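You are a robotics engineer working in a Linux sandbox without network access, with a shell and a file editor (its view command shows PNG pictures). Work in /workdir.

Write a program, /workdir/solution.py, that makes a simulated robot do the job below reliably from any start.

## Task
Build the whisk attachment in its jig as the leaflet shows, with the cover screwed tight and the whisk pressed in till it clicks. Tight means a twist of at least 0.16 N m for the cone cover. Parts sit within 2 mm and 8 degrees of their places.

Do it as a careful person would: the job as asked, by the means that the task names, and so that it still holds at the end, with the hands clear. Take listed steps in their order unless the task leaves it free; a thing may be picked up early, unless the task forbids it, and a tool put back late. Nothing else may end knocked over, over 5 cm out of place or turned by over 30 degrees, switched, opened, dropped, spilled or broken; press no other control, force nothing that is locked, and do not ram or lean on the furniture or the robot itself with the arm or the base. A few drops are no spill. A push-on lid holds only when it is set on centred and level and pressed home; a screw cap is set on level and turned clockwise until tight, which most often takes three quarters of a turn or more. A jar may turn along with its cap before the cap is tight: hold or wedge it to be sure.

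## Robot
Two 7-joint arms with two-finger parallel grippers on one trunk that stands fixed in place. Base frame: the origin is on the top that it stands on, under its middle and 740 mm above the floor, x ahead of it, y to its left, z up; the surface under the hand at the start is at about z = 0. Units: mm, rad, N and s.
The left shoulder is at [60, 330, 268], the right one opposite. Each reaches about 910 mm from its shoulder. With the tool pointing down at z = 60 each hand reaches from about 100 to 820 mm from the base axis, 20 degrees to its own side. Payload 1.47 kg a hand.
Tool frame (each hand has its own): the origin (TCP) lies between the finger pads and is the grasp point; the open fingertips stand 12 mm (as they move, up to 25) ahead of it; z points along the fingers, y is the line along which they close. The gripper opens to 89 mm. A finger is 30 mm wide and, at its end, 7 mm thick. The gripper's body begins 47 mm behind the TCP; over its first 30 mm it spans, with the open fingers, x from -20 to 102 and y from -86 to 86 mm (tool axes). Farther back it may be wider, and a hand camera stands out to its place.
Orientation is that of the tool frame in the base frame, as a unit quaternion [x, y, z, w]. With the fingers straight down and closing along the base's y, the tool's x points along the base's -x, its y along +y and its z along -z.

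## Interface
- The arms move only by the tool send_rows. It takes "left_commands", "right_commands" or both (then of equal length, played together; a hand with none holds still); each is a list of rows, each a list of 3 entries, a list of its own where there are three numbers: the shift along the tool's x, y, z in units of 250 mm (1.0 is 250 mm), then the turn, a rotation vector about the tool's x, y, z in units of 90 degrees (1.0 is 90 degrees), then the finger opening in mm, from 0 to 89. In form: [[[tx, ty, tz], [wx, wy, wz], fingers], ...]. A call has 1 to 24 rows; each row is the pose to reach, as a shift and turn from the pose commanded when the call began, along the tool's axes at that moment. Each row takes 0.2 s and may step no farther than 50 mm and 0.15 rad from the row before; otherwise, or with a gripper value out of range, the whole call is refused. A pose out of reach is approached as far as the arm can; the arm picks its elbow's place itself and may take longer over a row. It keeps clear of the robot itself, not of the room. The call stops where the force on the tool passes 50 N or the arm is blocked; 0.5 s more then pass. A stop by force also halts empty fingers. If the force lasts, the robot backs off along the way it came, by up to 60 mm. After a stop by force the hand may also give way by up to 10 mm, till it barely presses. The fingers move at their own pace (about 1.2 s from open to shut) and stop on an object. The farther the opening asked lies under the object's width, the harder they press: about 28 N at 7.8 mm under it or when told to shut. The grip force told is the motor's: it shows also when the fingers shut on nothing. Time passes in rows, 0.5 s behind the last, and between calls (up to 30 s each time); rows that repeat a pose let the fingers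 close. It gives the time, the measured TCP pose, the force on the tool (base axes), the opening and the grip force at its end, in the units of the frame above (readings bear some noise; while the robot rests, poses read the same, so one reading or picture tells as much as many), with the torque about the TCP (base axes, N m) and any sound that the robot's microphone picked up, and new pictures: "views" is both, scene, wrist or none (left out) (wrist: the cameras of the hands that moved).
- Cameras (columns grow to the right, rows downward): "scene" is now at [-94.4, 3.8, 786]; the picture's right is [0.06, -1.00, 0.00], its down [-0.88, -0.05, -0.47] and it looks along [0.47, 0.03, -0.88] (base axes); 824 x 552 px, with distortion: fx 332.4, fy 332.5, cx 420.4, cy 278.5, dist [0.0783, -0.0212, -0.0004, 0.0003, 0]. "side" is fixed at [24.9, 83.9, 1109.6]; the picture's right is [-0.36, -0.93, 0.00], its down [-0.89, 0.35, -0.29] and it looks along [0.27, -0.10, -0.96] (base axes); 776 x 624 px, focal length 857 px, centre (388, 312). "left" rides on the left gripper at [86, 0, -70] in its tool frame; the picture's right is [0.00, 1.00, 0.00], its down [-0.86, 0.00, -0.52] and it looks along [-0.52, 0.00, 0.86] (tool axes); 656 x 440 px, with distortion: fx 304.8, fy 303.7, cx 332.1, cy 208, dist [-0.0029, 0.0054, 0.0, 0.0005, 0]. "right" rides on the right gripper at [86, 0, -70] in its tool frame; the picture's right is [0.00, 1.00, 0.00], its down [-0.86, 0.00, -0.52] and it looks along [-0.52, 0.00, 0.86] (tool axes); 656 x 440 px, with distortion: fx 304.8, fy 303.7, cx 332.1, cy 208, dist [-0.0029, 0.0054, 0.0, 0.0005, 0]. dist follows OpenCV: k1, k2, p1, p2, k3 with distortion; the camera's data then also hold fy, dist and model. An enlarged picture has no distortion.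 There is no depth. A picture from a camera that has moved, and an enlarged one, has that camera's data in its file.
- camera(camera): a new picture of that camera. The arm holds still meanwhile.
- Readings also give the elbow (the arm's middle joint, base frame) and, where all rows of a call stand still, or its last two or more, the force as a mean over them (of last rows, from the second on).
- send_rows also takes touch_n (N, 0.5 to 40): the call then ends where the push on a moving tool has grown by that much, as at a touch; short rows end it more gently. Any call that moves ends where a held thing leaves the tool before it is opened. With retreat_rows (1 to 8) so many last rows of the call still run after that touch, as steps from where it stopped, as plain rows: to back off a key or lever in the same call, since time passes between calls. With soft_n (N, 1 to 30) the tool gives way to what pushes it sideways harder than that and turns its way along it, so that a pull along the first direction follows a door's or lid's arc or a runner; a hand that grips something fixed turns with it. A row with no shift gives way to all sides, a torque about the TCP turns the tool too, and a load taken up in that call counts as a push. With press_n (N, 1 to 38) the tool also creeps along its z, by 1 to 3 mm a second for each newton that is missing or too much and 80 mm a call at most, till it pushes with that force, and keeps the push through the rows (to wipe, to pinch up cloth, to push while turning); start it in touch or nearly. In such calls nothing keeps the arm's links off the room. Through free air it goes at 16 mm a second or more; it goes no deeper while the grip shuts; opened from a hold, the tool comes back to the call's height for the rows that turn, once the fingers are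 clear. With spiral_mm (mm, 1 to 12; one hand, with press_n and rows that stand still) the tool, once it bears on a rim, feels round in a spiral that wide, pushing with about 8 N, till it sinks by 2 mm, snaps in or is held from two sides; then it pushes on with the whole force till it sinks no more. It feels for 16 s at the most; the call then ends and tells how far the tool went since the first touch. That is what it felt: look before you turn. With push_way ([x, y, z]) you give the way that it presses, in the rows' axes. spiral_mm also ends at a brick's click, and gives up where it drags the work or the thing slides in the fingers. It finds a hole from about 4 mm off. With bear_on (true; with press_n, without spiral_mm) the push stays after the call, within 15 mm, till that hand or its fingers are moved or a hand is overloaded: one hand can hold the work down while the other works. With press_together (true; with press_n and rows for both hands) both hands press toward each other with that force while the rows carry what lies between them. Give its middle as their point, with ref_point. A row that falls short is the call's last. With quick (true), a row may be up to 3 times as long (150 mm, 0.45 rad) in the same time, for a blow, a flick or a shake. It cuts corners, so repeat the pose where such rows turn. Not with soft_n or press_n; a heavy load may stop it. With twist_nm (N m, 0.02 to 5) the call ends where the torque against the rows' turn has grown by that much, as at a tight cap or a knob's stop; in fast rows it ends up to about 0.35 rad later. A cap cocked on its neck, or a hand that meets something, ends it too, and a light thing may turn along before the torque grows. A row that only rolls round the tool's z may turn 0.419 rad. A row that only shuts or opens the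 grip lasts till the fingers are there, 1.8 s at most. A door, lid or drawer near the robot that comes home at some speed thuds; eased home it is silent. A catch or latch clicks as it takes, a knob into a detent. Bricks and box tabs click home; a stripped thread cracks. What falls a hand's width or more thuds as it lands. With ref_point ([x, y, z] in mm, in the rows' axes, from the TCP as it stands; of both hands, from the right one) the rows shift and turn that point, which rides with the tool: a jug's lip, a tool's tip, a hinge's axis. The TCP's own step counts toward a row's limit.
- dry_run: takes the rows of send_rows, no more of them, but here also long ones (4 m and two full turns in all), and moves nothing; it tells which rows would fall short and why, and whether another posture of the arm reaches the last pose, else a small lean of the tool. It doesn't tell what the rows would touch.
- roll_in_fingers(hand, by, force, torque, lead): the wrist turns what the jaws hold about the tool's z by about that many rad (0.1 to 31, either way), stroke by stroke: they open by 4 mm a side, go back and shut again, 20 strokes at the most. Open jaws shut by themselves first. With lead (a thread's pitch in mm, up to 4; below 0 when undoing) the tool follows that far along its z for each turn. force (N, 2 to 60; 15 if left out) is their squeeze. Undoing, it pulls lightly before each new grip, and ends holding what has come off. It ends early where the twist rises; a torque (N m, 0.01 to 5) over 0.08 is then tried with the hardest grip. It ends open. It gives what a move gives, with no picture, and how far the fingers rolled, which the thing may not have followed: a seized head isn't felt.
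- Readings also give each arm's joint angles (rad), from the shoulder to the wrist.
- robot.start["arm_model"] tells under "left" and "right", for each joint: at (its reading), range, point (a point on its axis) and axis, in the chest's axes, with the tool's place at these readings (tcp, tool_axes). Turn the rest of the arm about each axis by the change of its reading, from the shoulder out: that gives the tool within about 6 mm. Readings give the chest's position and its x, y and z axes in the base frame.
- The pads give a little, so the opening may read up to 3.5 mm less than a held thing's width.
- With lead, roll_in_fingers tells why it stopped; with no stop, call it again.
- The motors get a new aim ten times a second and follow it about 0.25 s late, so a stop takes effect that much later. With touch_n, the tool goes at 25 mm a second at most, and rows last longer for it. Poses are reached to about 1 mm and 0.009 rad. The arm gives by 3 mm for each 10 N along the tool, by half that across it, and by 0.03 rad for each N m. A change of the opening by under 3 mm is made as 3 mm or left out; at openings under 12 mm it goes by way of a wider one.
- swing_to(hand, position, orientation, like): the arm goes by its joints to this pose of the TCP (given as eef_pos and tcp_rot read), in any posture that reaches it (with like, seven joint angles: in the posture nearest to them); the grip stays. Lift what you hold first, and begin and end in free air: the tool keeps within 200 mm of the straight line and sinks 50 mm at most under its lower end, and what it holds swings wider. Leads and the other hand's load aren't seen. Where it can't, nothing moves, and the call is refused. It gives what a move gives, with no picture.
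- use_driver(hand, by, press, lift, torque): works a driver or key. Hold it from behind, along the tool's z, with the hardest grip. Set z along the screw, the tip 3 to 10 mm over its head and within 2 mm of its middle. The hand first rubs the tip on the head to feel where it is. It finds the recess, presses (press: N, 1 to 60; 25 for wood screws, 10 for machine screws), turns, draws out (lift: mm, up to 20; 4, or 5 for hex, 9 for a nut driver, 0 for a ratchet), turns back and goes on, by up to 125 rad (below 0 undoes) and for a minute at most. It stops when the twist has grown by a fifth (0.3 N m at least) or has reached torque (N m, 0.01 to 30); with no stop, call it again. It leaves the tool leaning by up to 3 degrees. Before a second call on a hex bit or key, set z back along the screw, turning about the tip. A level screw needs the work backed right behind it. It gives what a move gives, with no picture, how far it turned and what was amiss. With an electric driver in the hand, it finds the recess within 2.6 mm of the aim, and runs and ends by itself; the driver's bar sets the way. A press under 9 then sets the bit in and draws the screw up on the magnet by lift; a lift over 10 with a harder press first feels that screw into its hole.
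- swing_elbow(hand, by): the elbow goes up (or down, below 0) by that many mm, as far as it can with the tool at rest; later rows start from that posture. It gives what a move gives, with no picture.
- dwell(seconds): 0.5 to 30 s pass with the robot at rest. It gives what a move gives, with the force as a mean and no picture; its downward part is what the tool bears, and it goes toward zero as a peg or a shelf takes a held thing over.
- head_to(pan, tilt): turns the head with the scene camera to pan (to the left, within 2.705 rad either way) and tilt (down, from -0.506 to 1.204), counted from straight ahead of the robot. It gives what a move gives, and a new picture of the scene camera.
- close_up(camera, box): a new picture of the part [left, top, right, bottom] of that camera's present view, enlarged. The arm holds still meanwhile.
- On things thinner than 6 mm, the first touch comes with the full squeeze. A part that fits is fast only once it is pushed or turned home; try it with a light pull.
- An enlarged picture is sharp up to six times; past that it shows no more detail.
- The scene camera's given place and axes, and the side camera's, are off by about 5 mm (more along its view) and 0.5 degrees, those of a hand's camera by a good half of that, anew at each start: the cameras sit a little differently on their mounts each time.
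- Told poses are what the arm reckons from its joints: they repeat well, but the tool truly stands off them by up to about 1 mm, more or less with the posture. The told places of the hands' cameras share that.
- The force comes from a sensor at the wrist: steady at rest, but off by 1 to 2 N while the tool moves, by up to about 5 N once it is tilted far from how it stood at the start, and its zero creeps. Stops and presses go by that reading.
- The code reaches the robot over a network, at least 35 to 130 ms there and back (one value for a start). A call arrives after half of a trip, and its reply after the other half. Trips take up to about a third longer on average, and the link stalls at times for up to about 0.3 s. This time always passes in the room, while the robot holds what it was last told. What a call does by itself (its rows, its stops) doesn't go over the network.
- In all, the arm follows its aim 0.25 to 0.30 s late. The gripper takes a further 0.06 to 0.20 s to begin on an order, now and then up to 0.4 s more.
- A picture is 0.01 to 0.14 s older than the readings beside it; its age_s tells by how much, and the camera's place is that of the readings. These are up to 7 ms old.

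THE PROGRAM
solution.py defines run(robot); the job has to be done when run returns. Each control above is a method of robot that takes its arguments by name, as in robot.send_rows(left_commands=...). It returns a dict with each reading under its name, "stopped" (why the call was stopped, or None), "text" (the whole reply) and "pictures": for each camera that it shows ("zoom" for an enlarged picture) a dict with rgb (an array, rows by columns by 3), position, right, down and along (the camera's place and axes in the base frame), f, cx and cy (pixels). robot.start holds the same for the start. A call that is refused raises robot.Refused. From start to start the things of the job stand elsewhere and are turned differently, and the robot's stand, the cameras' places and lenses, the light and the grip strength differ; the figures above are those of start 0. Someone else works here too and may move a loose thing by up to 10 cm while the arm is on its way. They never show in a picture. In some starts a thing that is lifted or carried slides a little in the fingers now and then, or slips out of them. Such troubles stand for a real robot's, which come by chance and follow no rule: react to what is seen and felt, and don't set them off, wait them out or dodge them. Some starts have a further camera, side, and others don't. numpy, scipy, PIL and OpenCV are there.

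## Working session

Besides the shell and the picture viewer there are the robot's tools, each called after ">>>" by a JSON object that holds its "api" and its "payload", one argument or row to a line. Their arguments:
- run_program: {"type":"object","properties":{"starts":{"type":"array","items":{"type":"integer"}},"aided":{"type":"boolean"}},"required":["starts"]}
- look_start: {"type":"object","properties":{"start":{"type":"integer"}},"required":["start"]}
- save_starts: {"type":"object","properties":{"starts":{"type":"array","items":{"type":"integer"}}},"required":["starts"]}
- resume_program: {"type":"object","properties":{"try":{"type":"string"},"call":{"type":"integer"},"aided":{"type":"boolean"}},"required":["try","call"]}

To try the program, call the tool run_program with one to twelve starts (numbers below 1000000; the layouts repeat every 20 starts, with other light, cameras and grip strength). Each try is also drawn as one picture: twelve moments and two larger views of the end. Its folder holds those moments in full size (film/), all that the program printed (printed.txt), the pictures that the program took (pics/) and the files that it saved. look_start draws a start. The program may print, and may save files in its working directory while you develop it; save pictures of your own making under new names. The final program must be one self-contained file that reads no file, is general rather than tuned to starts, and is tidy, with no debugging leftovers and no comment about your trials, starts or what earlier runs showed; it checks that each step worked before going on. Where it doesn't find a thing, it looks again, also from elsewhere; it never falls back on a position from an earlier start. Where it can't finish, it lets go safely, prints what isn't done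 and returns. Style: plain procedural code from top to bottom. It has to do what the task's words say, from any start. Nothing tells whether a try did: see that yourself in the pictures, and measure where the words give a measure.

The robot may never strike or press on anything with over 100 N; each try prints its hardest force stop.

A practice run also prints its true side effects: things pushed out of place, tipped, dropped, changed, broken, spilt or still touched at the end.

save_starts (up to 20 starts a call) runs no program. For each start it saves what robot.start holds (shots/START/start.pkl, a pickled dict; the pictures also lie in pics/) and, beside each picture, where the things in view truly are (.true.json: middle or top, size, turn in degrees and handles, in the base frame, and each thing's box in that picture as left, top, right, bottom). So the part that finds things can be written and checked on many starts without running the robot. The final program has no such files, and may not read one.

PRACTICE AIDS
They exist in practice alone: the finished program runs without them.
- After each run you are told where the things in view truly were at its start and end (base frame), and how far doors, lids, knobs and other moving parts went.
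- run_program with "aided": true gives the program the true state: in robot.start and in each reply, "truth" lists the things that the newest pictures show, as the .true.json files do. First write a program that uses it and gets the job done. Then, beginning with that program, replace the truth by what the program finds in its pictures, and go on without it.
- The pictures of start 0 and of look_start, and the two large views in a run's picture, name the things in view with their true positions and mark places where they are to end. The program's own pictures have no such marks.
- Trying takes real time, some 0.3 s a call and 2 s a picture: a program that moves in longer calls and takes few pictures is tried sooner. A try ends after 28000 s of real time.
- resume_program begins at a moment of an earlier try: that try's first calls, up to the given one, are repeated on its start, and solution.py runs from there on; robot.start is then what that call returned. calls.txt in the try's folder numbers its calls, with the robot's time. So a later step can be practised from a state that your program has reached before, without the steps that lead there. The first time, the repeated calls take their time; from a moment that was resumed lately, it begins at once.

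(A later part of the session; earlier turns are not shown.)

```bash
cd /workdir; cat dev/src/50_find.py
```

```text
# ---------------------------------------------------------------- finding things

MAP_CORNER = np.array([-40.0, -700.0])
PROPPED = [1.24, 0.72]


def wide_view(robot, camera, whole, focal):
    """One large, sharp picture of what the camera faces, joined from six enlarged ones."""
    axes = np.stack([whole["right"], whole["down"], whole["along"]], 1)
    lens = np.array([[focal, 0, 1100], [0, focal, 500], [0, 0, 1.0]])
    canvas = np.zeros((1000, 2200, 3), np.uint8)
    for middle in [(x, y) for x in (0, -756, 756) for y in (-249, 249)]:
        corners = [whole["cx"], whole["cy"]] + whole["f"] / focal * (middle + np.outer([-1, 1], [406, 273]))
        box = np.clip(corners, 0, whole["rgb"].shape[1::-1]).ravel().tolist()
        tile = robot.close_up(camera=camera, box=box)["pictures"]["zoom"]
        rays = np.linalg.inv([[tile["f"], 0, tile["cx"] - 0.5], [0, tile["f"], tile["cy"] - 0.5], [0, 0, 1]])
        warp = lens @ axes.T @ np.stack([tile["right"], tile["down"], tile["along"]], 1) @ rays
        piece = cv2.warpPerspective(tile["rgb"], warp, canvas.shape[1::-1], borderMode=cv2.BORDER_REPLICATE)
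        inside = cv2.warpPerspective(np.ones(tile["rgb"].shape[:2], np.uint8), warp, canvas.shape[1::-1]) > 0
        shared = inside & (canvas.min(2) > 30) & (canvas.max(2) < 170)
        gain = np.median(canvas[shared] / (piece[shared] + 0.1), 0) if shared.sum() > 500 else 1
        fresh = inside & (canvas.max(2) == 0)
        canvas[fresh] = np.clip(piece[fresh] * gain, 1, 255)
    return make_view(dict(whole, rgb=canvas, f=focal, fy=focal, cx=1100.5, cy=500.5))


def bench_map(view):
    """The picture laid flat on the bench, a millimetre to the pixel, as the log of each colour over the bench's,
    and where it shows anything.  Rows count x and columns y from MAP_CORNER."""
    x, y = np.mgrid[:840, :1400] + MAP_CORNER[:, None, None]
    pixels = project(view, np.dstack([x, y, np.full(x.shape, 3.0)]))
    shown = within(view, pixels)
    flat = np.log(sample(cv2.blur(view["rgb"], (2, 2)), pixels + 0.5).astype(np.float32) + 6)
    view["bench"] = np.median(flat[shown & (x > 80) & (x < 560) & (np.abs(y) < 420)], 0)
    return (flat - view["bench"]) * shown[..., None], np.uint8(shown)


def map_cells(points):
    return np.int32(np.round(np.asarray(points)[:, :2] - MAP_CORNER))[:, ::-1]


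def disc_kernel(size):
    return cv2.getStructuringElement(cv2.MORPH_ELLIPSE, (size, size))


def quartered(image):
    return cv2.resize(image, None, fx=0.25, fy=0.25, interpolation=cv2.INTER_AREA)


def whiteness(flat):
    return np.clip((flat.mean(2) - 0.22) / 0.15, 0, 1) * (np.ptp(flat, axis=2) < 0.3)


def best_rectangle(mask, depth, width):
    """(score, level pose) of the rectangle that the mask fills most while it leaves the band round it empty."""
    small, found = quartered(mask), []
    x, y = 4.0 * np.mgrid[-30:31, -30:31]
    for turn in np.radians(np.r_[-87:91:3]):
        beyond = np.maximum(np.abs(x * np.cos(turn) + y * np.sin(turn)) - depth / 2,
                            np.abs(y * np.cos(turn) - x * np.sin(turn)) - width / 2)
        inner, band = beyond < 0, (beyond >= 0) & (beyond < 20)
        scores = cv2.filter2D(small, -1, inner / inner.sum() - band / band.sum(), borderType=cv2.BORDER_CONSTANT)
        _, score, _, (column, row) = cv2.minMaxLoc(scores)
        found.append((score, (np.r_[MAP_CORNER + 4 * np.array([row, column]) + 1.5, 0], spin(turn))))
    return max(found, key=first)


def cover_up(mask, view, pose, depth, width, height):
    """Blanks the place in the map that a box standing at the pose takes up."""
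    corners = np.array([(x * depth / 2, y * width / 2, z) for x in (-1, 1) for y in (-1, 1) for z in (0, height)])
    corners = on_plane(view, project(view, corners @ pose[1].T + np.r_[pose[0][:2], 0]), 3)
    cv2.fillConvexPoly(mask, cv2.convexHull(map_cells(corners)), 0)


def fit_top(view, name, pose, height):
    """Lays the top of the jig's plate or of the whisk holder on the picture, from its pose in the map."""
    middle = on_plane(view, project(view, pose[0] + 3 * UP), height)
    tries = [match(view, name, (middle, pose[1] @ spin(turn)), 12) for turn in np.linspace(-0.07, 0.07, 7)]
    return fit(view, name, max(tries, key=first)[1])


def find_jig(view):
    """The jig is a white plate with a blue ring."""
    flat, _ = bench_map(view)
    blue = np.clip((flat[..., 2] - flat[..., 0] - 0.4) / 0.2, 0, 1)
    near_blue = cv2.dilate(cv2.blur(blue, (9, 9)), np.ones((91, 91)))
    _, pose = best_rectangle(np.maximum(whiteness(flat), blue) * near_blue, 99, 125)
    pose, share = fit_top(view, "jig", pose, PLATE_TOP)
    if share < 0.4:
        raise Trouble("the jig isn't in sight")
    return pose


def leaflet_discs(view, outline):
    """The leaflet leans back from its foot, the side of its outline that faces the camera most, to the bench's wall."""
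    corners = cv2.approxPolyDP(cv2.convexHull(outline), 12, True)[:, 0, ::-1] + MAP_CORNER
    sides = []
    for a, b in zip(corners, np.roll(corners, 1, 0)):
        inward = (b - a)[::-1] * [1, -1]
        inward = inward * np.sign(inward @ (corners.mean(0) - a))
        sides.append((inward @ (a - view["eye"][:2]), (a + b) / 2, bearing_of(inward)))
    _, foot, turn = max(sides, key=first)
    depth, aside = ((outline[:, 0, ::-1] + MAP_CORNER - foot) @ spin(turn)[:2, :2]).T
    middle = (aside[depth < 18].min() + aside[depth < 18].max()) / 2
    blocks = np.array([(x, middle + y, 9, min(2 * x + 12, 270))
                       for x in range(2, 200, 12) for y in np.linspace(-206, 206, 36)]
                      + [(300, middle + y, 120, 100) for y in range(-780, 781, 60)])
    return np.c_[blocks[:, :2] @ spin(turn)[:2, :2].T + foot, blocks[:, 2:]]


def find_furniture(view, jig):
    """The discs that stand for the jig, the whisk holder and the leaflet; the map; where in it parts may show."""
    flat, free = bench_map(view)
    white, blocks = whiteness(flat), [jig_discs(jig)]
    cover_up(free, view, jig, 101, 129, PLATE_TOP)
    cover_up(free, view, jig, 62, 62, stack_top())
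    cover_up(free, view, (np.array([34, 0, 0]), np.eye(3)), 148, 72, 0)
    cover_up(free, view, (np.zeros(3), np.eye(3)), 90, 120, 0)
    score, holder = best_rectangle(white * free, 68, 132)
    if score > 0.6:
        holder, _ = fit_top(view, "holder", holder, HOLDER_TOP)
        blocks.append(slab(holder, 64, 134, HOLDER_TOP + 1))
        cover_up(free, view, holder, 66, 136, HOLDER_TOP)
    solid = cv2.morphologyEx(np.uint8(white * free > 0.5), cv2.MORPH_CLOSE, np.ones((7, 7)))
    cv2.drawContours(solid, cv2.findContours(solid, cv2.RETR_EXTERNAL, cv2.CHAIN_APPROX_SIMPLE)[0], -1, 1, -1)
    solid = cv2.morphologyEx(solid, cv2.MORPH_OPEN, disc_kernel(31))
    for outline in cv2.findContours(solid, cv2.RETR_EXTERNAL, cv2.CHAIN_APPROX_SIMPLE)[0]:
        if cv2.contourArea(outline) > 20000:
            cv2.drawContours(free, [outline], -1, 0, -1)
            cv2.drawContours(free, [outline], -1, 0, 9)
            if outline[:, 0, 1].max() + MAP_CORNER[0] > 500:
                blocks.append(leaflet_discs(view, outline))
    return np.vstack(blocks), flat, free


def blots(flat, free):
    """(middle, half its extent) of each patch of the map that stands out from the bench.  Thin shadows and broad
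    areas don't count, and long patches come in pieces."""
    ground = np.uint8(np.clip(quartered(flat * free[..., None]) * 100 + 128, 0, 255))
    odd = flat - cv2.resize(cv2.medianBlur(ground, 31), flat.shape[1::-1]) / 100 + 1.28
    dark = cv2.morphologyEx(np.uint8(odd.mean(2) < -0.27) * free, cv2.MORPH_OPEN, disc_kernel(5))
    vivid = np.uint8((odd.mean(2) > 0.27) | (np.ptp(odd, axis=2) > 0.25)) * free
    odd = cv2.morphologyEx(dark | cv2.morphologyEx(vivid, cv2.MORPH_OPEN, np.ones((2, 2))), cv2.MORPH_CLOSE, disc_kernel(7))
    odd = cv2.morphologyEx(odd, cv2.MORPH_TOPHAT, np.ones((111, 111)))
    count, labels, stats, _ = cv2.connectedComponentsWithStats(odd)
    pieces = [np.float32(np.argwhere(labels[top:top + height, left:left + width] == label) + [top, left] + MAP_CORNER)
              for label, (left, top, width, height, area) in enumerate(stats) if label and area > 40]
    found = []
    while pieces:
        points = pieces.pop()
        middle, half = cv2.minEnclosingCircle(points)
        if half > 52:
            beyond = (points - middle) @ np.linalg.svd(points - middle, full_matrices=False)[2][0] > 0
            pieces += [points[beyond], points[~beyond]]
        elif len(points) > 40 and middle[0] > 15 and abs(middle[1]) < 660 and np.linalg.norm(middle) < 800:
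            found.append((np.r_[middle, 3], half))
    return found


def merit_of(view, name, pose):
    """About 1 where the part truly is: by its edges, by its colour and, from afar, by the plain bench round it."""
    part, edges = PARTS[name], seen_edges(view, name, pose)
    size = pixels_per_mm(view, pose[0])
    if len(edges) < 25 or not within(view, project(view, middle_of(name, pose)), 0.7 * part["radius"] * size):
        return -1.0
    pixels = edge_normals(view, edges, pose)[0]
    hull = cv2.convexHull(np.int32(np.round(pixels)))
    left, top = np.maximum(hull.min((0, 1)) - int(5 * size), 0)
    right, bottom = hull.max((0, 1)) + int(5 * size)
    shades = np.log(view["rgb"][top:bottom, left:right] + 6.0) - view["bench"]
    shades = np.dstack([shades.mean(2), shades[..., 0] - shades[..., 1], shades[..., 2] - shades[..., 1]])
    outside = cv2.fillConvexPoly(np.ones(shades.shape[:2], np.uint8), hull - [left, top], 0)
    outside = cv2.distanceTransform(outside, cv2.DIST_L2, 3) / size
    inner, band = shades[outside == 0], shades[(outside > 2) & (outside < 4.5)]
    colour = np.r_[np.percentile(inner[:, 0], 75), inner[:, 1:].mean(0)]
    spread = np.r_[0.3, 0.03 + 0.15 * np.abs(part["colour"][1:]).max() * np.ones(2)]
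    shown = len(edges) / len(seen_edges(dict(view, solids=[], fingers=[]), name, pose))
    merit = accord(*agreement(view, name, pose)) / part["usual"][not upright(pose)] * min(1, shown + 0.4)
    if "fingers" not in view:
        crowded = np.sum((band[:, 0] > 0.35) | (np.abs(band[:, 1:]).max(1) > 0.25)) / max(len(band), 1)
        merit = min(merit, 1.1) - 0.8 * crowded
    usual = np.array(part["colour"])
    if lying(pose):
        usual[1:] *= np.clip(colour[1:] @ usual[1:] / (usual[1:] @ usual[1:]), 0.35, 1.5)
    return merit - 0.03 * np.sum(((colour - usual) / spread) ** 2)


def rest_match(view, name, spot, radius, angles, fineness=3.0):
    """(score, pose, angles) of the part resting near the spot at these angles: turn, slant and twist about its axis."""
    position, rotation = resting(name, spot, angles[0], angles[1])
    return *match(view, name, (position, rotation @ spin(angles[2])), radius, fineness), np.array(angles)


def search(view, name, spot, radius, slant):
    """(merit, pose): where within radius mm of the spot the part agrees best with the picture at about this slant."""
    period = TURN / PARTS[name]["folds"] if PARTS[name]["folds"] else 0
    twists, changes, tries = np.unique(np.arange(6) * period / 6), [], []
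    starts = [[(0, slant, twist) for twist in twists]]
    if abs(slant) != QUARTER:
        turns = np.arange(0, np.pi, TURN / (8 if slant > 1 else 24))
        starts = [[(half + turn, slant, twist) for turn in turns for twist in twists[::3]] for half in (0, np.pi)]
        changes = np.diag([0.13 / np.cos(slant), 0.08, period / 4])[:2 + bool(period)]
    for group in starts:
        _, pose, angles = max((rest_match(view, name, spot, radius, angles, 1.6 if len(changes) else 3)
                               for angles in group), key=first)
        for size, change in itertools.product((1, 1, 0.5, 0.25), changes):
            middle = np.r_[middle_of(name, pose)[:2], spot[2]]
            _, pose, angles = max((rest_match(view, name, middle, 3, angles + k * size * change, 1.6 / size ** 0.5)
                                   for k in (0, -1, 1)), key=first)
        if merit_of(view, name, pose) > 0.1:
            pose, _ = locate(view, name, pose, 2)
        tries.append((merit_of(view, name, pose), pose))
    return max(tries, key=first)


def another_gear(view, name, pose):
    """Whether a small gear at this pose would show just where a known one does, which looks the same from above."""
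    others = state["fitted"] + [thing for thing in state["loose"] if thing["name"] != name]
    top = along(pose, PARTS[name]["height"])
    return PARTS[name]["folds"] == 12 and any(
        np.linalg.norm(project(view, along(thing["pose"], PARTS[thing["name"]]["height"])) - project(view, top))
        < 7 * pixels_per_mm(view, top) for thing in others if PARTS[thing["name"]]["folds"] == 12)


def search_closely(view, name, spots, radius):
    """(merit, pose) of the part near one of the spots in a hand's picture, be it standing, propped up or fallen."""
    view["bench"] = np.log(np.median(view["rgb"][:len(view["rgb"]) * 2 // 3:4, ::4], (0, 1)) + 6)
    tries = []
    for slants in ([QUARTER], PROPPED + PARTS[name]["slants"]):
        tries += [search(view, name, spot, radius, slant) for spot in spots for slant in slants]
        tries = [(-1.0 if another_gear(view, name, pose) else merit, pose) for merit, pose in tries]
        if max(tries, key=first)[0] > 0.9 and all(spot[2] == 0 for spot in spots):
            return max(tries, key=first)
    for merit, pose in sorted(tries, key=first)[-3:]:
        for reach in (2.5, 1.5) if merit > 0 else ():
            pose, _ = fit(view, name, pose, rise=4, lean=0.1, reach=reach)
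        if not another_gear(view, name, pose):
            tries.append((merit_of(view, name, pose) - 0.03, pose))
    return max(tries, key=first)


def lying_whisk(spot, turn, twist, blocks):
    """The pose of the whisk with its middle over spot, its balloon on the bench and its ferrule on what lies there."""
    steps, way = np.arange(0, 46, 3.0), spin(turn)[:2, 0]
    under = np.where(gaps(spot[:2] + np.outer(steps - 79.5, way), blocks) < -1, blocks[:, 3], 0).max(1)
    slant = np.min((21.5 - np.minimum(under, 17) - np.where(steps < 10, 2.5, 7)) / (125 - steps))
    position, rotation = resting("whisk", spot, turn, slant)
    return np.r_[position[:2], 21.5 - 125 * slant], rotation @ spin(twist)


def search_whisk(view, spot, turn, blocks):
    """(merit, pose) of the whisk that lies roughly with its middle over spot and its balloon that way."""
    for radius, turns, twists in ((18, np.linspace(-0.16, 0.16, 9), 3), (7, np.linspace(-0.03, 0.03, 5), 7)):
        score, pose = max((match(view, "whisk", lying_whisk(spot, turn + more, twist, blocks), radius, 1.6)
                           for more in turns for twist in np.arange(twists) * TURN / 8 / twists), key=first)
        spot, turn = middle_of("whisk", pose), bearing_of(pose[1][:, 2])
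    return score / PARTS["whisk"]["usual"], pose


def whisk_hints(view, flat, free):
    """(middle, turn) for the places of the map where most fine edges run as the whisk's wires would."""
    shown = cv2.circle(cv2.dilate(free, np.ones((41, 41))), map_cells([state["jig"][0]])[0].tolist(), 95, 1, -1)
    field = edge_field(dict(image=cv2.GaussianBlur(flat * 80, (0, 0), 0.7)), 1)[0] * shown[..., None]
    field = cv2.GaussianBlur(quartered(field), (0, 0), 0.7)
    edges, turns, scores = part_edges("whisk", np.array([-900.0, 0, 80]), True), np.arange(36) * TURN / 36, []
    for turn in turns:
        rows, columns = (spin(turn)[:2, :2] @ [edges[:, 2] - 79.5, edges[:, 1]] / 4 + 23.5).astype(int)
        kernel = np.zeros((47, 47, 2), np.float32)
        np.add.at(kernel, (rows, columns), doubled((spin(turn)[:2, :2] @ [edges[:, 5], edges[:, 4]]).T * [1, -1]))
        scores.append(sum(cv2.filter2D(field[..., k], -1, kernel[..., k], borderType=cv2.BORDER_CONSTANT)
                          for k in (0, 1)))
    scores, hints = np.array(scores), []
    for _ in range(8):
        k, row, column = np.unravel_index(scores.argmax(), scores.shape)
        middle = np.r_[MAP_CORNER + 4 * np.array([row, column]) + 1.5, 3]
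        ferrule, balloon = (on_plane(view, project(view, middle + way * spin(turns[k])[:, 0]), z)
                            for way, z in ((-45, 10), (45, 22)))
        hints.append(((ferrule + balloon) / 2, bearing_of(balloon - ferrule)))
        scores[np.arange(k - 3, k + 4) % 36, max(row - 12, 0):row + 13, max(column - 12, 0):column + 13] = 0
    return hints


def loose_ones(name):
    return [thing for thing in state["loose"] if thing["name"] == name]


def missing_parts():
    names = ORDER[len(state["fitted"]):]
    for thing in state["loose"]:
        names.remove(thing["name"])
    return names


def vacant(own):
    """Whether these discs keep off the robot, the leaflet, the wall, the jig's middle and the loose things.
    The whisk's wires may pass over them."""
    blocks = [discs(thing["name"], thing["pose"]) for thing in state["loose"] if thing["name"] != "whisk"]
    blocks += [[[*along(thing["pose"], height)[:2], 1, 0] for height in range(10, 46, 5)]
               for thing in state["loose"] if thing["name"] == "whisk"]
    blocks += [tall_furniture(), [*state["jig"][0][:2], 30, 0]]
    return apart(own, np.vstack(blocks)) > -3 and trunk_room(own) > -7


def doubt(name, spot, radius):
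    """What speaks against a place where the part was looked for in vain."""
    return 0.35 * sum(other == name and np.linalg.norm((place - spot)[:2]) < radius
                      for other, place in state["looked in vain"])


def unclaimed(view, free):
    """The free part of the map without the places where the known loose things show."""
    free = free.copy()
    for thing in state["loose"]:
        (position, rotation), edges = thing["pose"], seen_edges(view, thing["name"], thing["pose"])
        edges = edges[edges[:, 2] < 55]
        if len(edges):
            hull = cv2.convexHull(map_cells(on_plane(view, project(view, edges[:, :3] @ rotation.T + position), 3)))
            cv2.drawContours(cv2.fillConvexPoly(free, hull, 0), [hull], -1, 0, 5)
    return free


def has_room(name, pose):
    """Whether the part can be at this pose.  One that doesn't stand may rest on other things."""
    return vacant(discs(name, pose) * [1, 1, 0.4 if askew(pose) else 1, 1])


def sightings(view, name, spots, slants):
    """(merit, name, pose) of the part at these patches of the map, from where it was lost outward."""
    part, lost, found = PARTS[name], state["last had"].get(name, state["jig"][0]), []
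    for spot, half in sorted(spots, key=lambda blot: np.linalg.norm((blot[0] - lost)[:2])):
        middle = on_plane(view, project(view, spot), part["height"] / 2) * [1, 1, 0]
        for slant in slants if half > 0.55 * part["radius"] else []:
            merit, pose = search(view, name, middle, max(half - part["radius"], 0) + 8, slant)
            found += [(merit - doubt(name, middle, half + 15), name, pose)] * bool(has_room(name, pose))
        if missing_parts() == [name] and max(found, key=first, default=[0])[0] > 0.9:
            break
    return found


def note_parts(view, flat, free):
    """Adds the missing parts that the picture shows to the loose things: first standing ones, then fallen ones."""
    if "whisk" in missing_parts():
        merit, pose = max((search_whisk(view, spot, turn, obstacles())
                           for spot, turn in whisk_hints(view, flat, free)), key=first)
        if merit > 0.85:
            state["loose"].append(dict(name="whisk", pose=pose))
    tries = []
    for fallen, least in ((False, 0.75), (True, 0.5)):
        spots = [(spot, half) for spot, half in blots(flat, unclaimed(view, free))
                 if half > 36 or vacant(np.array([[*spot[:2], 5, 0]]))]
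        for name in sorted(set(missing_parts()) - {"whisk"}):
            tries += sightings(view, name, spots, PROPPED + PARTS[name]["slants"] if fallen else [QUARTER])
        for merit, name, pose in sorted(tries, key=lambda found: -found[0] - PARTS[found[1]]["radius"] / 100):
            if merit > least and name in missing_parts() and has_room(name, pose):
                state["loose"].append(dict(name=name, pose=pose))


def calibrate(robot, hand, jig):
    """Looks at the jig from several sides to learn how the hand's camera sits.  Gives the jig as this hand has it."""
    views, poses = [], []
    nearest = azimuth(hand, jig[0]) + SIDE[hand] * np.radians(25)
    for turn, back, height in ((0, 10, 170), (0, 30, 105), (1.1, 30, 105), (2.2, 30, 105)):
        yaw = nearest + SIDE[hand] * turn
        travel(robot, hand, np.r_[jig[0] + spin(yaw) @ [back, 0, height], yaw, 0], OPEN, rest=3)
        views.append(hand_view(robot, hand, jig[0], 78))
        pose, share = locate(views[-1], "jig", jig, 25 if not poses else 10, rise=5)
        pose, share = fit(views[-1], "jig", pose, rise=5, lean=0.01, reach=4)
        if share < 0.4:
            raise Trouble("the jig isn't where it was seen")
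        poses.append(pose)
        jig = (np.r_[pose[0][:2], PLATE_TOP], spin(heading(pose[1])))
    start = unknown = np.r_[np.zeros(6), jig[0][:2], heading(jig[1])]
    marks = []
    for view, pose in zip(views, poses):
        edges = seen_edges(view, "jig", pose)
        marks.append((view, edges[:, :3]) + snap(view, edges, pose, 2))

    def misses(trial):
        return np.concatenate([
            weight * ((project(remounted(view, trial[:6]), points @ spin(trial[8]).T + [*trial[6:8], PLATE_TOP])
                       - found) * normals).sum(1) for view, points, found, normals, weight in marks])

    for soft in (8, 4, 2, 1, 1):
        unknown = solve(misses, start, [3, 3, 3, 0.003, 0.003, 0.003, 20, 20, 0.2], unknown, soft)
    state[hand]["mount"] = state[hand]["mount"] + unknown[:6]
    return np.r_[unknown[6:8], PLATE_TOP], spin(unknown[8])


def look_closely(robot, name, centre):
    """Looks from two sides for a part that may have fallen on something near centre.  Says whether it was found."""
    hand, blocks, tries = nearer_hand(centre), obstacles(), [(0.0, None)]
    park(robot, OTHER[hand])
    for yaw in easy_yaw(hand, centre) + SIDE[hand] * np.array([0, 1.7]):
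        pose = lifted_clear(hand, np.r_[(centre + spin(yaw) @ [50, 0, 0])[:2], 150, yaw, 0], OPEN, 30)
        if arm_room(hand, pose) < 20 or max(tries, key=first)[0] > 0.9:
            continue
        travel(robot, hand, pose, OPEN, rest=3)
        for quarter in itertools.product((-37, 37), (-37, 37), [0]):
            middle = np.r_[centre[:2], 15] + quarter
            view = hand_view(robot, hand, middle, 50 + PARTS[name]["radius"])
            view["solids"] = [(thing["name"], thing["pose"]) for thing in state["fitted"]
                              if thing["name"] in ("cup", "cover")]
            spots = [floor_at(middle + shift, blocks) for shift in itertools.product((-25, 0, 25), (-25, 0, 25), [0])]
            merit, found = search_closely(view, name, [spot * [1, 1, spot[2] < 70] for spot in spots], 17)
            tries.append((merit - doubt(name, middle_of(name, found), 20), found))
    merit, found = max(tries, key=first)
    if merit > 0.6:
        state["loose"].append(dict(name=name, pose=found))
    return merit > 0.6


def look_around(robot, name):
    """Looks for a part with the hands' cameras where the head's can't see: by the mast, the arms and the jig.
    Says whether it was found."""
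    jig = state["jig"][0]
    for x, y, yaw in ((230, 60, 3.3), (jig[0] + 40, 170, 1.2), (300, 470, 3.0), (jig[0] - 40, 400, 0.6)):
        for hand, side in SIDE.items():
            park(robot, OTHER[hand])
            pose = lifted_clear(hand, np.array([x, side * y, 250, side * yaw, 0]), OPEN, 30)
            pose[3] = side * np.clip(yaw, side * azimuth(hand, pose) + 0.3, 9)
            travel(robot, hand, pose, OPEN, rest=3)
            view = wide_view(robot, hand, robot.camera(camera=hand)["pictures"][hand], 1100)
            view = remounted(view, state[hand]["mount"])
            flat, free = bench_map(view)
            for finger in np.split(finger_points(OPEN)[finger_points(OPEN)[:, 1].argsort()], 2):
                outline = on_plane(view, project(view, here(hand)[:3] + finger @ tool_axes(here(hand)).T), 3)
                cv2.fillConvexPoly(free, cv2.convexHull(map_cells(outline)), 0)
            note_parts(view, flat, cv2.erode(free, disc_kernel(9)))
            if loose_ones(name):
                return True
    return False


def survey(robot):
    """Looks over the bench and notes where everything is.  The first time it also measures the jig with both hands."""
    for hand in SIDE:
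        park(robot, hand, FOLDED)
    pan = state["pan"]
    view = wide_view(robot, "scene", robot.head_to(pan=pan, tilt=1.09)["pictures"]["scene"], 1400)
    for hand in SIDE:
        park(robot, hand, READY)
    if state["jig"] is None:
        state["pan"] = 0.2 - 0.4 * (pan > 0)
        seen = find_jig(view)
        state["furniture"] = find_furniture(view, seen)[0]
        for hand in SIDE:
            park(robot, OTHER[hand])
            state[hand]["jig"] = calibrate(robot, hand, seen)
        state.update(jig=state["right"]["jig"], head_error=state["right"]["jig"][0] - seen[0], pan=pan)
    view["eye"] = view["eye"] + state["head_error"] * [1, 1, 0]
    state["furniture"], flat, free = find_furniture(view, state["jig"])
    plain = cv2.medianBlur(free * np.uint8((np.abs(flat.mean(2)) < 0.4) & (np.ptp(flat, axis=2) < 0.2)), 5)
    state.update(loose=[], plain=cv2.distanceTransform(plain, cv2.DIST_L2, 3))
    note_parts(view, flat, free)
    state.update(surveyed=True, untouched=True)
```

```bash
cd /workdir; sed -n 1,330p dev/src/60_steps.py
```

```text
# ---------------------------------------------------------------- taking things and putting them down

STEEPEST_LEAN = 1.2


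def held_pose(hand):
    """Where the held part is now."""
    (position, axes), (offset, rotation) = measured_frame(hand), state[hand]["held"]["pose"]
    return position + axes @ offset, axes @ rotation


def note_held(hand, name, pose):
    position, axes = measured_frame(hand)
    state[hand]["held"] = dict(name=name, pose=((pose[0] - position) @ axes, axes.T @ pose[1]),
                               width=reading(hand, "width"))
    state["last had"][name] = position


def carrying(hand, position, yaw, lean):
    """The hand's pose that brings the middle of the held part's underside to position."""
    pose = np.array([0, 0, 0, yaw, lean])
    return np.r_[position - tool_axes(pose) @ state[hand]["held"]["pose"][0], yaw, lean]


def upright_lean(hand):
    """The lean at which the held part stands upright.  One that is held by its ends counts as taken from its far end."""
    axis = state[hand]["held"]["pose"][1][:, 2]
    return np.arctan2(axis[0], -axis[2]) if abs(axis[1]) < 0.7 else -QUARTER


def sideways_yaws(hand, point):
    """Yaws at which the wrist stays high while the fingers lean far over."""
    return azimuth(hand, point) + SIDE[hand] * np.radians([115, 95, 75, 135])


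def whisk_yaws(hand):
    """The yaws at which this hand has room to hold the whisk upright over the jig."""
    spot = state["jig"][0]
    poses = [np.r_[spot + spin(yaw) @ [20, 0, 100], yaw, 1.45] for yaw in sideways_yaws(hand, spot)]
    return [pose[3] for pose in poses
            if arm_room(hand, pose) > 20 and clearance(hand_points(pose, 40), state["furniture"]) > 20]


def holds_on(thing):
    """The ways to have the thing between the fingers, each with its price.  A hold gives a height on the thing and
    its width there, how far that point lies from the middle of the fingertips' end (edge: along the tool's x; depth:
    behind it), the fingers' turn from closing across the thing, their lean, and how far they may stay short (play).
    A fallen thing is best taken at the fingers' far edge, so that it can be set on its foot."""
    part, holds = PARTS[thing["name"]], []
    leans = {0: 0, -0.2: 60, -0.4: 65, 0.4: 70, -0.7: 75, 0.7: 80, 0.95: 90, STEEPEST_LEAN: 95}
    if upright(thing["pose"]):
        edges = [(lean, np.clip(-30 * lean, -13, 10), price) for lean, price in leans.items()]
        return [dict(height=part["hold"], width=part["width"], edge=edge, depth=0, turn=0, lean=lean, play=2.5,
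                     price=price) for lean, edge, price in edges + [(-0.5, -9, 100), (-0.7, -9, 110)]]
    for rank, (height, width) in enumerate(part["waists"]):
        holds.append(dict(height=height, width=width, turn=0, price=40 * rank ** 2, play=min(6, width / 5),
                          edge=min(height, 11) - 15, depth=min(7, 2 + width / 5)))
    if thing["name"] == "whisk":
        holds = [dict(hold, depth=4 + hold["width"] / 5, play=hold["play"] + 2) for hold in holds]
    else:
        leans = {-0.45: 0, -0.3: 20, -0.15: 40, 0: 60, 0.4: 150, 0.8: 200}
        if abs(thing["pose"][1][2, 2]) < 0.25:
            holds.append(dict(holds[0], height=part["height"] / 2, width=part["height"], edge=-10, turn=QUARTER,
                              price=260))
    return [dict(hold, lean=lean, price=hold["price"] + price) for hold in holds for lean, price in leans.items()]


def grasp_pose(thing, hold, yaw, blocks):
    """Where the hand takes the thing, and how far it had to keep over that for the bench and what lies low on it."""
    pose, point = np.array([0, 0, 0, yaw, hold["lean"]]), along(thing["pose"], hold["height"])
    pose[:3] = point - tool_axes(pose) @ [hold["edge"], 0, tip_reach(hold["width"]) - hold["depth"]]
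    points = np.vstack([hand_points(pose, hold["width"] + more) for more in (0, 14)])
    lift = max(0, lift_needed(points, blocks[blocks[:, 3] < point[2] + 1], 1) + 1.4)
    return raised(pose, lift), lift


def grasp_choices(thing):
    """The ways to take the thing, the best first."""
    axis, middle, choices = thing["pose"][1][:, 2], middle_of(thing["name"], thing["pose"]), []
    blocks = obstacles(but=thing)
    blocks = blocks[gaps(middle[None], blocks)[0] < 290]
    for hand in SIDE:
        toll = (np.linalg.norm(middle[:2] - SHOULDER[hand]) / 10
                + 150 * (thing["name"] == "whisk" and not whisk_yaws(hand)))
        for hold in holds_on(thing):
            if askew(thing["pose"]):
                yaws = wrist_yaws(hand, middle, bearing_of(-axis) + hold["turn"], TURN / 2)
            else:
                yaws = wrist_yaws(hand, middle, azimuth(nearer_hand(middle), middle), TURN / 20)
            for yaw in yaws:
                pose, lift = grasp_pose(thing, hold, yaw, blocks)
                room, backwards = arm_room(hand, pose), lying(thing["pose"]) and spin(yaw)[:, 0] @ axis > 0.5
                if room < 0 or lift > hold["play"]:
                    continue
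                cost = (toll + hold["price"] + 200 * backwards + max(0, 40 - room) + 8 * max(0, 10 - room)
                        + 4 * abs(yaw - easy_yaw(hand, state["jig"][0])))
                for opening, more in ((hold["width"] + 14, 0), (hold["width"] + 7, 10)):
                    gap = min(clearance(hand_points(pose, wide), blocks) for wide in (opening, hold["width"]))
                    choices.append(dict(cost=cost + more + 4 * max(0, 10 - gap) + 500 * (gap < 1.5), gap=gap, hand=hand,
                                        pose=pose, opening=opening, hold=hold))
    return sorted(choices, key=lambda choice: choice["cost"])


def best_grasp(robot, thing):
    """The best way to take the thing that the robot says it can reach, if there is one."""
    refusals = sum(len(state[hand]["out of reach"]) for hand in SIDE)
    for choice in grasp_choices(thing):
        if sum(len(state[hand]["out of reach"]) for hand in SIDE) > refusals + 25:
            break
        park(robot, OTHER[choice["hand"]])
        if in_reach(robot, choice["hand"], choice["pose"], choice["opening"]):
            return choice
    return None


def choose_grasp(robot, thing):
    """How to take the thing.  Where no way seems open, it is first measured from where an arm has room."""
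    spot = middle_of(thing["name"], thing["pose"])
    choice, hand = best_grasp(robot, thing), nearer_hand(spot)
    if choice is None:
        poses = [lifted_clear(hand, np.r_[(spot + spin(yaw) @ [back, 0, 0])[:2], 150, yaw, 0], OPEN, 30)
                 for back in (50, -50, -140) for yaw in wrist_yaws(hand, spot, 0, TURN / 12)]
        park(robot, OTHER[hand])
        travel(robot, hand, max(poses, key=lambda pose: min(arm_room(hand, pose), 25) - pose[2] / 10), OPEN, rest=3)
        inspect(robot, hand, thing)
        choice = best_grasp(robot, thing)
    if choice is None:
        state["looked in vain"].append((thing["name"], spot))
        raise Trouble(f"no hand reaches the {thing['name']}")
    return choice["hand"], choice["pose"], choice["opening"], choice["hold"]


def part_view(robot, hand, name, pose, margin):
    """A picture from the hand of the place where a part should be, with the fitted parts that may hide it."""
    part = PARTS[name]
    span = min(part["height"], 90)
    view = hand_view(robot, hand, along(pose, span / 2), part["radius"] + 0.3 * span + margin)
    view["solids"] = [(thing["name"], thing["pose"]) for thing in state["fitted"] if thing["pose"] is not pose
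                      and np.linalg.norm(thing["pose"][0][:2] - pose[0][:2]) < 80]
    return view


def inspect(robot, hand, thing):
    """Measures the loose thing from close by, standing or not."""
    name, spot = thing["name"], middle_of(thing["name"], thing["pose"])
    view = part_view(robot, hand, name, thing["pose"], 14)
    if name == "whisk":
        merit, pose = search_whisk(view, spot, bearing_of(thing["pose"][1][:, 2]), obstacles(but=thing))
        pose, _ = fit(view, name, pose, rise=1, lean=0.01)
    else:
        floor = spot[2] - middle_of(name, resting(name, 0 * spot, 0, QUARTER - tilt(thing["pose"][1])))[2]
        merit, pose = search_closely(view, name, [np.r_[spot[:2], floor * (floor > 3)]], 14)
        if merit < 0.8:
            known, _ = locate(view, name, thing["pose"], 10, rise=1, lean=0.05)
            merit, pose = max((merit, pose), (merit_of(view, name, known), known), key=first)
    if merit < 0.5:
        state["looked in vain"].append((name, spot))
        state["last had"].setdefault(name, spot)
        raise Trouble(f"the {name} isn't where it was seen")
    thing["pose"] = pose


def grip(robot, hand, name, found, height, width):
    """Shuts the fingers on the part, which they draw into their middle."""
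    opening = width - PARTS[name]["squeeze"] if "squeeze" in PARTS[name] else SHUT
    send(robot, hand, still(opening))
    if opening and reading(hand, "grasp_force") < 1:
        send(robot, hand, still(opening + 5))
        send(robot, hand, still(opening - 0.7))
    if not width - 4 < reading(hand, "width") < width + 8:
        let_go(robot, hand)
        raise Trouble(f"the fingers didn't shut on the {name}")
    position, axes = measured_frame(hand)
    note_held(hand, name, (found[0] + axes[:, 1] * ((position - along(found, height)) @ axes[:, 1]), found[1]))


def let_go(robot, hand):
    """Opens the fingers a little and lifts them off."""
    state[hand]["held"] = None
    send(robot, hand, still(min(reading(hand, "width") + 4.5, OPEN)))
    move(robot, hand, [raised(here(hand), 8)], step=8)
    send(robot, hand, still(min(reading(hand, "width") + 5, OPEN), 1))


def take(robot, thing):
    """Takes the loose thing, after a look from close by.  Gives the hand that holds it."""
    name = thing["name"]
    for _ in range(3):
        hand, pose, opening, hold = choose_grasp(robot, thing)
        top, before = discs(name, thing["pose"])[:, 3].max(), thing["pose"][1][:, 2]
        hover = raised(pose, top + 24 - hand_points(pose, opening)[:, 2].min())
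        travel(robot, hand, lifted_clear(hand, hover, opening, 10), opening)
        inspect(robot, hand, thing)
        axis, blocks = thing["pose"][1][:, 2], obstacles(but=thing)
        turn = askew(thing["pose"]) * wrap(bearing_of(-axis) + hold["turn"] - pose[3], TURN / 2)
        pose, lift = grasp_pose(thing, hold, pose[3] + turn, blocks)
        if (axis @ before > 0.93 and abs(turn) < 0.4 and lift < hold["play"] + 1
                and clearance(hand_points(pose, opening), blocks) > 0):
            break
    else:
        raise Trouble(f"the fingers have no room at the {name}")
    near = raised(pose, min(top, pose[2] + 10) + 5 - hand_points(pose, opening)[:, 2].min())
    near = lifted_clear(hand, near, opening, 3)
    if not move(robot, hand, [np.r_[pose[:2], here(hand)[2] - 8, pose[3:]], near], step=20):
        move(robot, hand, [pose], step=5, touch_n=4)
    if here(hand)[2] > pose[2] + 2.5:
        state[hand]["out of reach"].append(pose)
        raise Trouble(f"the fingers didn't get down to the {name}")
    grip(robot, hand, name, thing["pose"], hold["height"], hold["width"])
    state.update(loose=[other for other in state["loose"] if other is not thing], untouched=False)
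    return hand


def check_held(robot, hand):
    """Measures how the part sits in the fingers, where it may have slid or tipped."""
    name, guess = state[hand]["held"]["name"], held_pose(hand)
    part, across = PARTS[name], measured_frame(hand)[1][:, 1]
    view = dict(part_view(robot, hand, name, guess, 7), solids=[])
    squeeze = ("squeeze" in part) * (1 - (reading(hand, "width") + 0.35) / part["width"])
    squash = np.eye(3) - squeeze * np.outer(across, across)
    rise, tries = {"seal": 0.01, "whisk": 0.6}.get(name, 2), []
    for tip in (0, -0.2, 0.2, -0.45, 0.45):
        position, rotation = nudged(guess, np.r_[0, 0, 0, tip * across], min(part["height"] / 2, 26))
        pose, share = locate(view, name, (position, squash @ rotation), 8 if tries else 4, rise, 0.03)
        tries.append((share, pose))
        if share > (0.55 if name == "whisk" else 0.68):
            break
    share, (position, rotation) = max(tries, key=first)
    if share < 0.45:
        raise Trouble(f"the {name} isn't to be seen in the fingers")
    u, _, v = np.linalg.svd(np.linalg.inv(squash) @ rotation)
    note_held(hand, name, (position, u @ v))
    if name == "whisk":
        offset, rotation = state[hand]["held"]["pose"]
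        level = Rotation.align_vectors([rotation[:, 2] * [1, 0, 1]], [rotation[:, 2]])[0].as_matrix()
        state[hand]["held"]["pose"] = (offset * [1, 0, 1], level @ rotation)


def free_place(robot, hand):
    """The hand's pose for setting the held part down near by, clear of all else and as upright as can be.
    The whisk stays lying; what was taken from its far end is turned round."""
    held, blocks, jig = state[hand]["held"], obstacles(), state["jig"][0]
    width, lean = reading(hand, "width"), upright_lean(hand)
    backwards = -2.2 < lean < -0.8
    if held["name"] == "whisk":
        lean -= np.sign(lean) * (QUARTER - 0.125)
    else:
        lean = 0 if backwards else min(lean + TURN * (lean < -0.8), STEEPEST_LEAN)
    wanted = SHOULDER[OTHER[hand]] if held["name"] == "whisk" and not whisk_yaws(hand) else here(hand)[:2]
    spots = [np.array([x, y, 0.0]) for x in range(160, 580, 25) for y in range(-475, 500, 25)]
    spots.sort(key=lambda spot: np.linalg.norm(spot[:2] - wanted) + 0.5 * np.linalg.norm(spot - jig)
               - 2 * gaps(spot[None], tall_furniture()).min(initial=170))
    for margin, room in ((40, 75), (22, 40)):
        for spot in spots:
            for yaw in sideways_yaws(hand, spot)[1:3] + SIDE[hand] * np.pi * backwards:
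                pose = carrying(hand, spot, yaw, lean)
                rotation = tool_axes(pose) @ held["pose"][1]
                own = discs(held["name"], (spot, rotation))
                columns, rows = np.clip(map_cells(own), 0, [1399, 839]).T
                if (state["plain"][rows, columns] - own[:, 2]).min() < 8 or apart(own, blocks) < margin:
                    continue
                pose = raised(pose, -hand_points(pose, width, held)[:, 2].min())
                if (min(arm_room(hand, pose), arm_room(hand, np.r_[spot[:2], 40, yaw, 0])) > room
                        and trunk_room(hand_points(pose, width, held)) > margin
                        and clearance(hand_points(pose, width + 10), blocks) > margin / 2
                        and in_reach(robot, hand, pose, state[hand]["opening"])):
                    return pose
    raise Trouble(f"there is no room to put the {held['name']} down")


def put_down(robot, hand):
    """Sets the held part down on a free piece of the bench."""
    name = state[hand]["held"]["name"]
    move(robot, hand, [lifted_clear(hand, here(hand), reading(hand, "width"), 6)], step=6)
    goal = free_place(robot, hand)
    travel(robot, hand, raised(goal, 14))
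    fingertips = hand_points(goal, reading(hand, "width"))[:, 2].min()
    move(robot, hand, [raised(goal, -3 - fingertips)], step=2.5, touch_n=3)
    pose = held_pose(hand)
    spot, turn = middle_of(name, pose), bearing_of(pose[1][:, 2])
    let_go(robot, hand)
    if name == "whisk":
        pose = lying_whisk(spot, turn, 0, obstacles())
    else:
        pose = resting(name, spot * [1, 1, 0], turn, QUARTER if pose[1][2, 2] > 0.6 else 0)
    state["loose"].append(dict(name=name, pose=pose))


# ---------------------------------------------------------------- fitting the parts

THREAD_LEAD = 3.0
SEAL_RIM = 9.3
TIGHT = 0.23


def note_fitted(name, pose):
    state["fitted"].append(dict(name=name, pose=pose))
    state["last had"].pop(name, None)


def last_fitted(name):
    return [thing for thing in state["fitted"] if thing["name"] == name][-1]


def mates(name):
    """The fitted parts that a part's place is told from."""
    names = {"cup": [], "bush": ["cup"], "sun pinion": ["bush"], "carrier": ["bush"],
             "planet": ["sun pinion", "carrier"], "ring gear": ["planet"], "spindle": ["planet"]}.get(name, ["spindle"])
    return [thing for thing in state["fitted"] if thing["name"] in names]


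def measure_mates(robot, hand):
    """Measures anew, in one picture, what the held part is to go on."""
    held = state[hand]["held"]
    things, jig = mates(held["name"]), state[hand]["jig"]
    if not things:
        view = dict(hand_view(robot, hand, jig[0], 70), solids=[(held["name"], held_pose(hand))])
        pose, share = locate(view, "jig", jig, 2)
        state[hand]["jig"] = pose if share > 0.5 else jig
        return
    top = along(things[0]["pose"], PARTS[things[0]["name"]]["height"] * 0.7)
    view = hand_view(robot, hand, np.r_[jig[0][:2], top[2]], 34)
    for thing in things:
        view["solids"] = [(other["name"], other["pose"]) for other in state["fitted"] if other is not thing]
        view["solids"].append((held["name"], held_pose(hand)))
        guess = (np.r_[thing["pose"][0][:2], PARTS[thing["name"]]["seat"]], spin(heading(thing["pose"][1])))
        pose, share = locate(view, thing["name"], guess, 3, rise=1.5)
        if share > 0.35:
```

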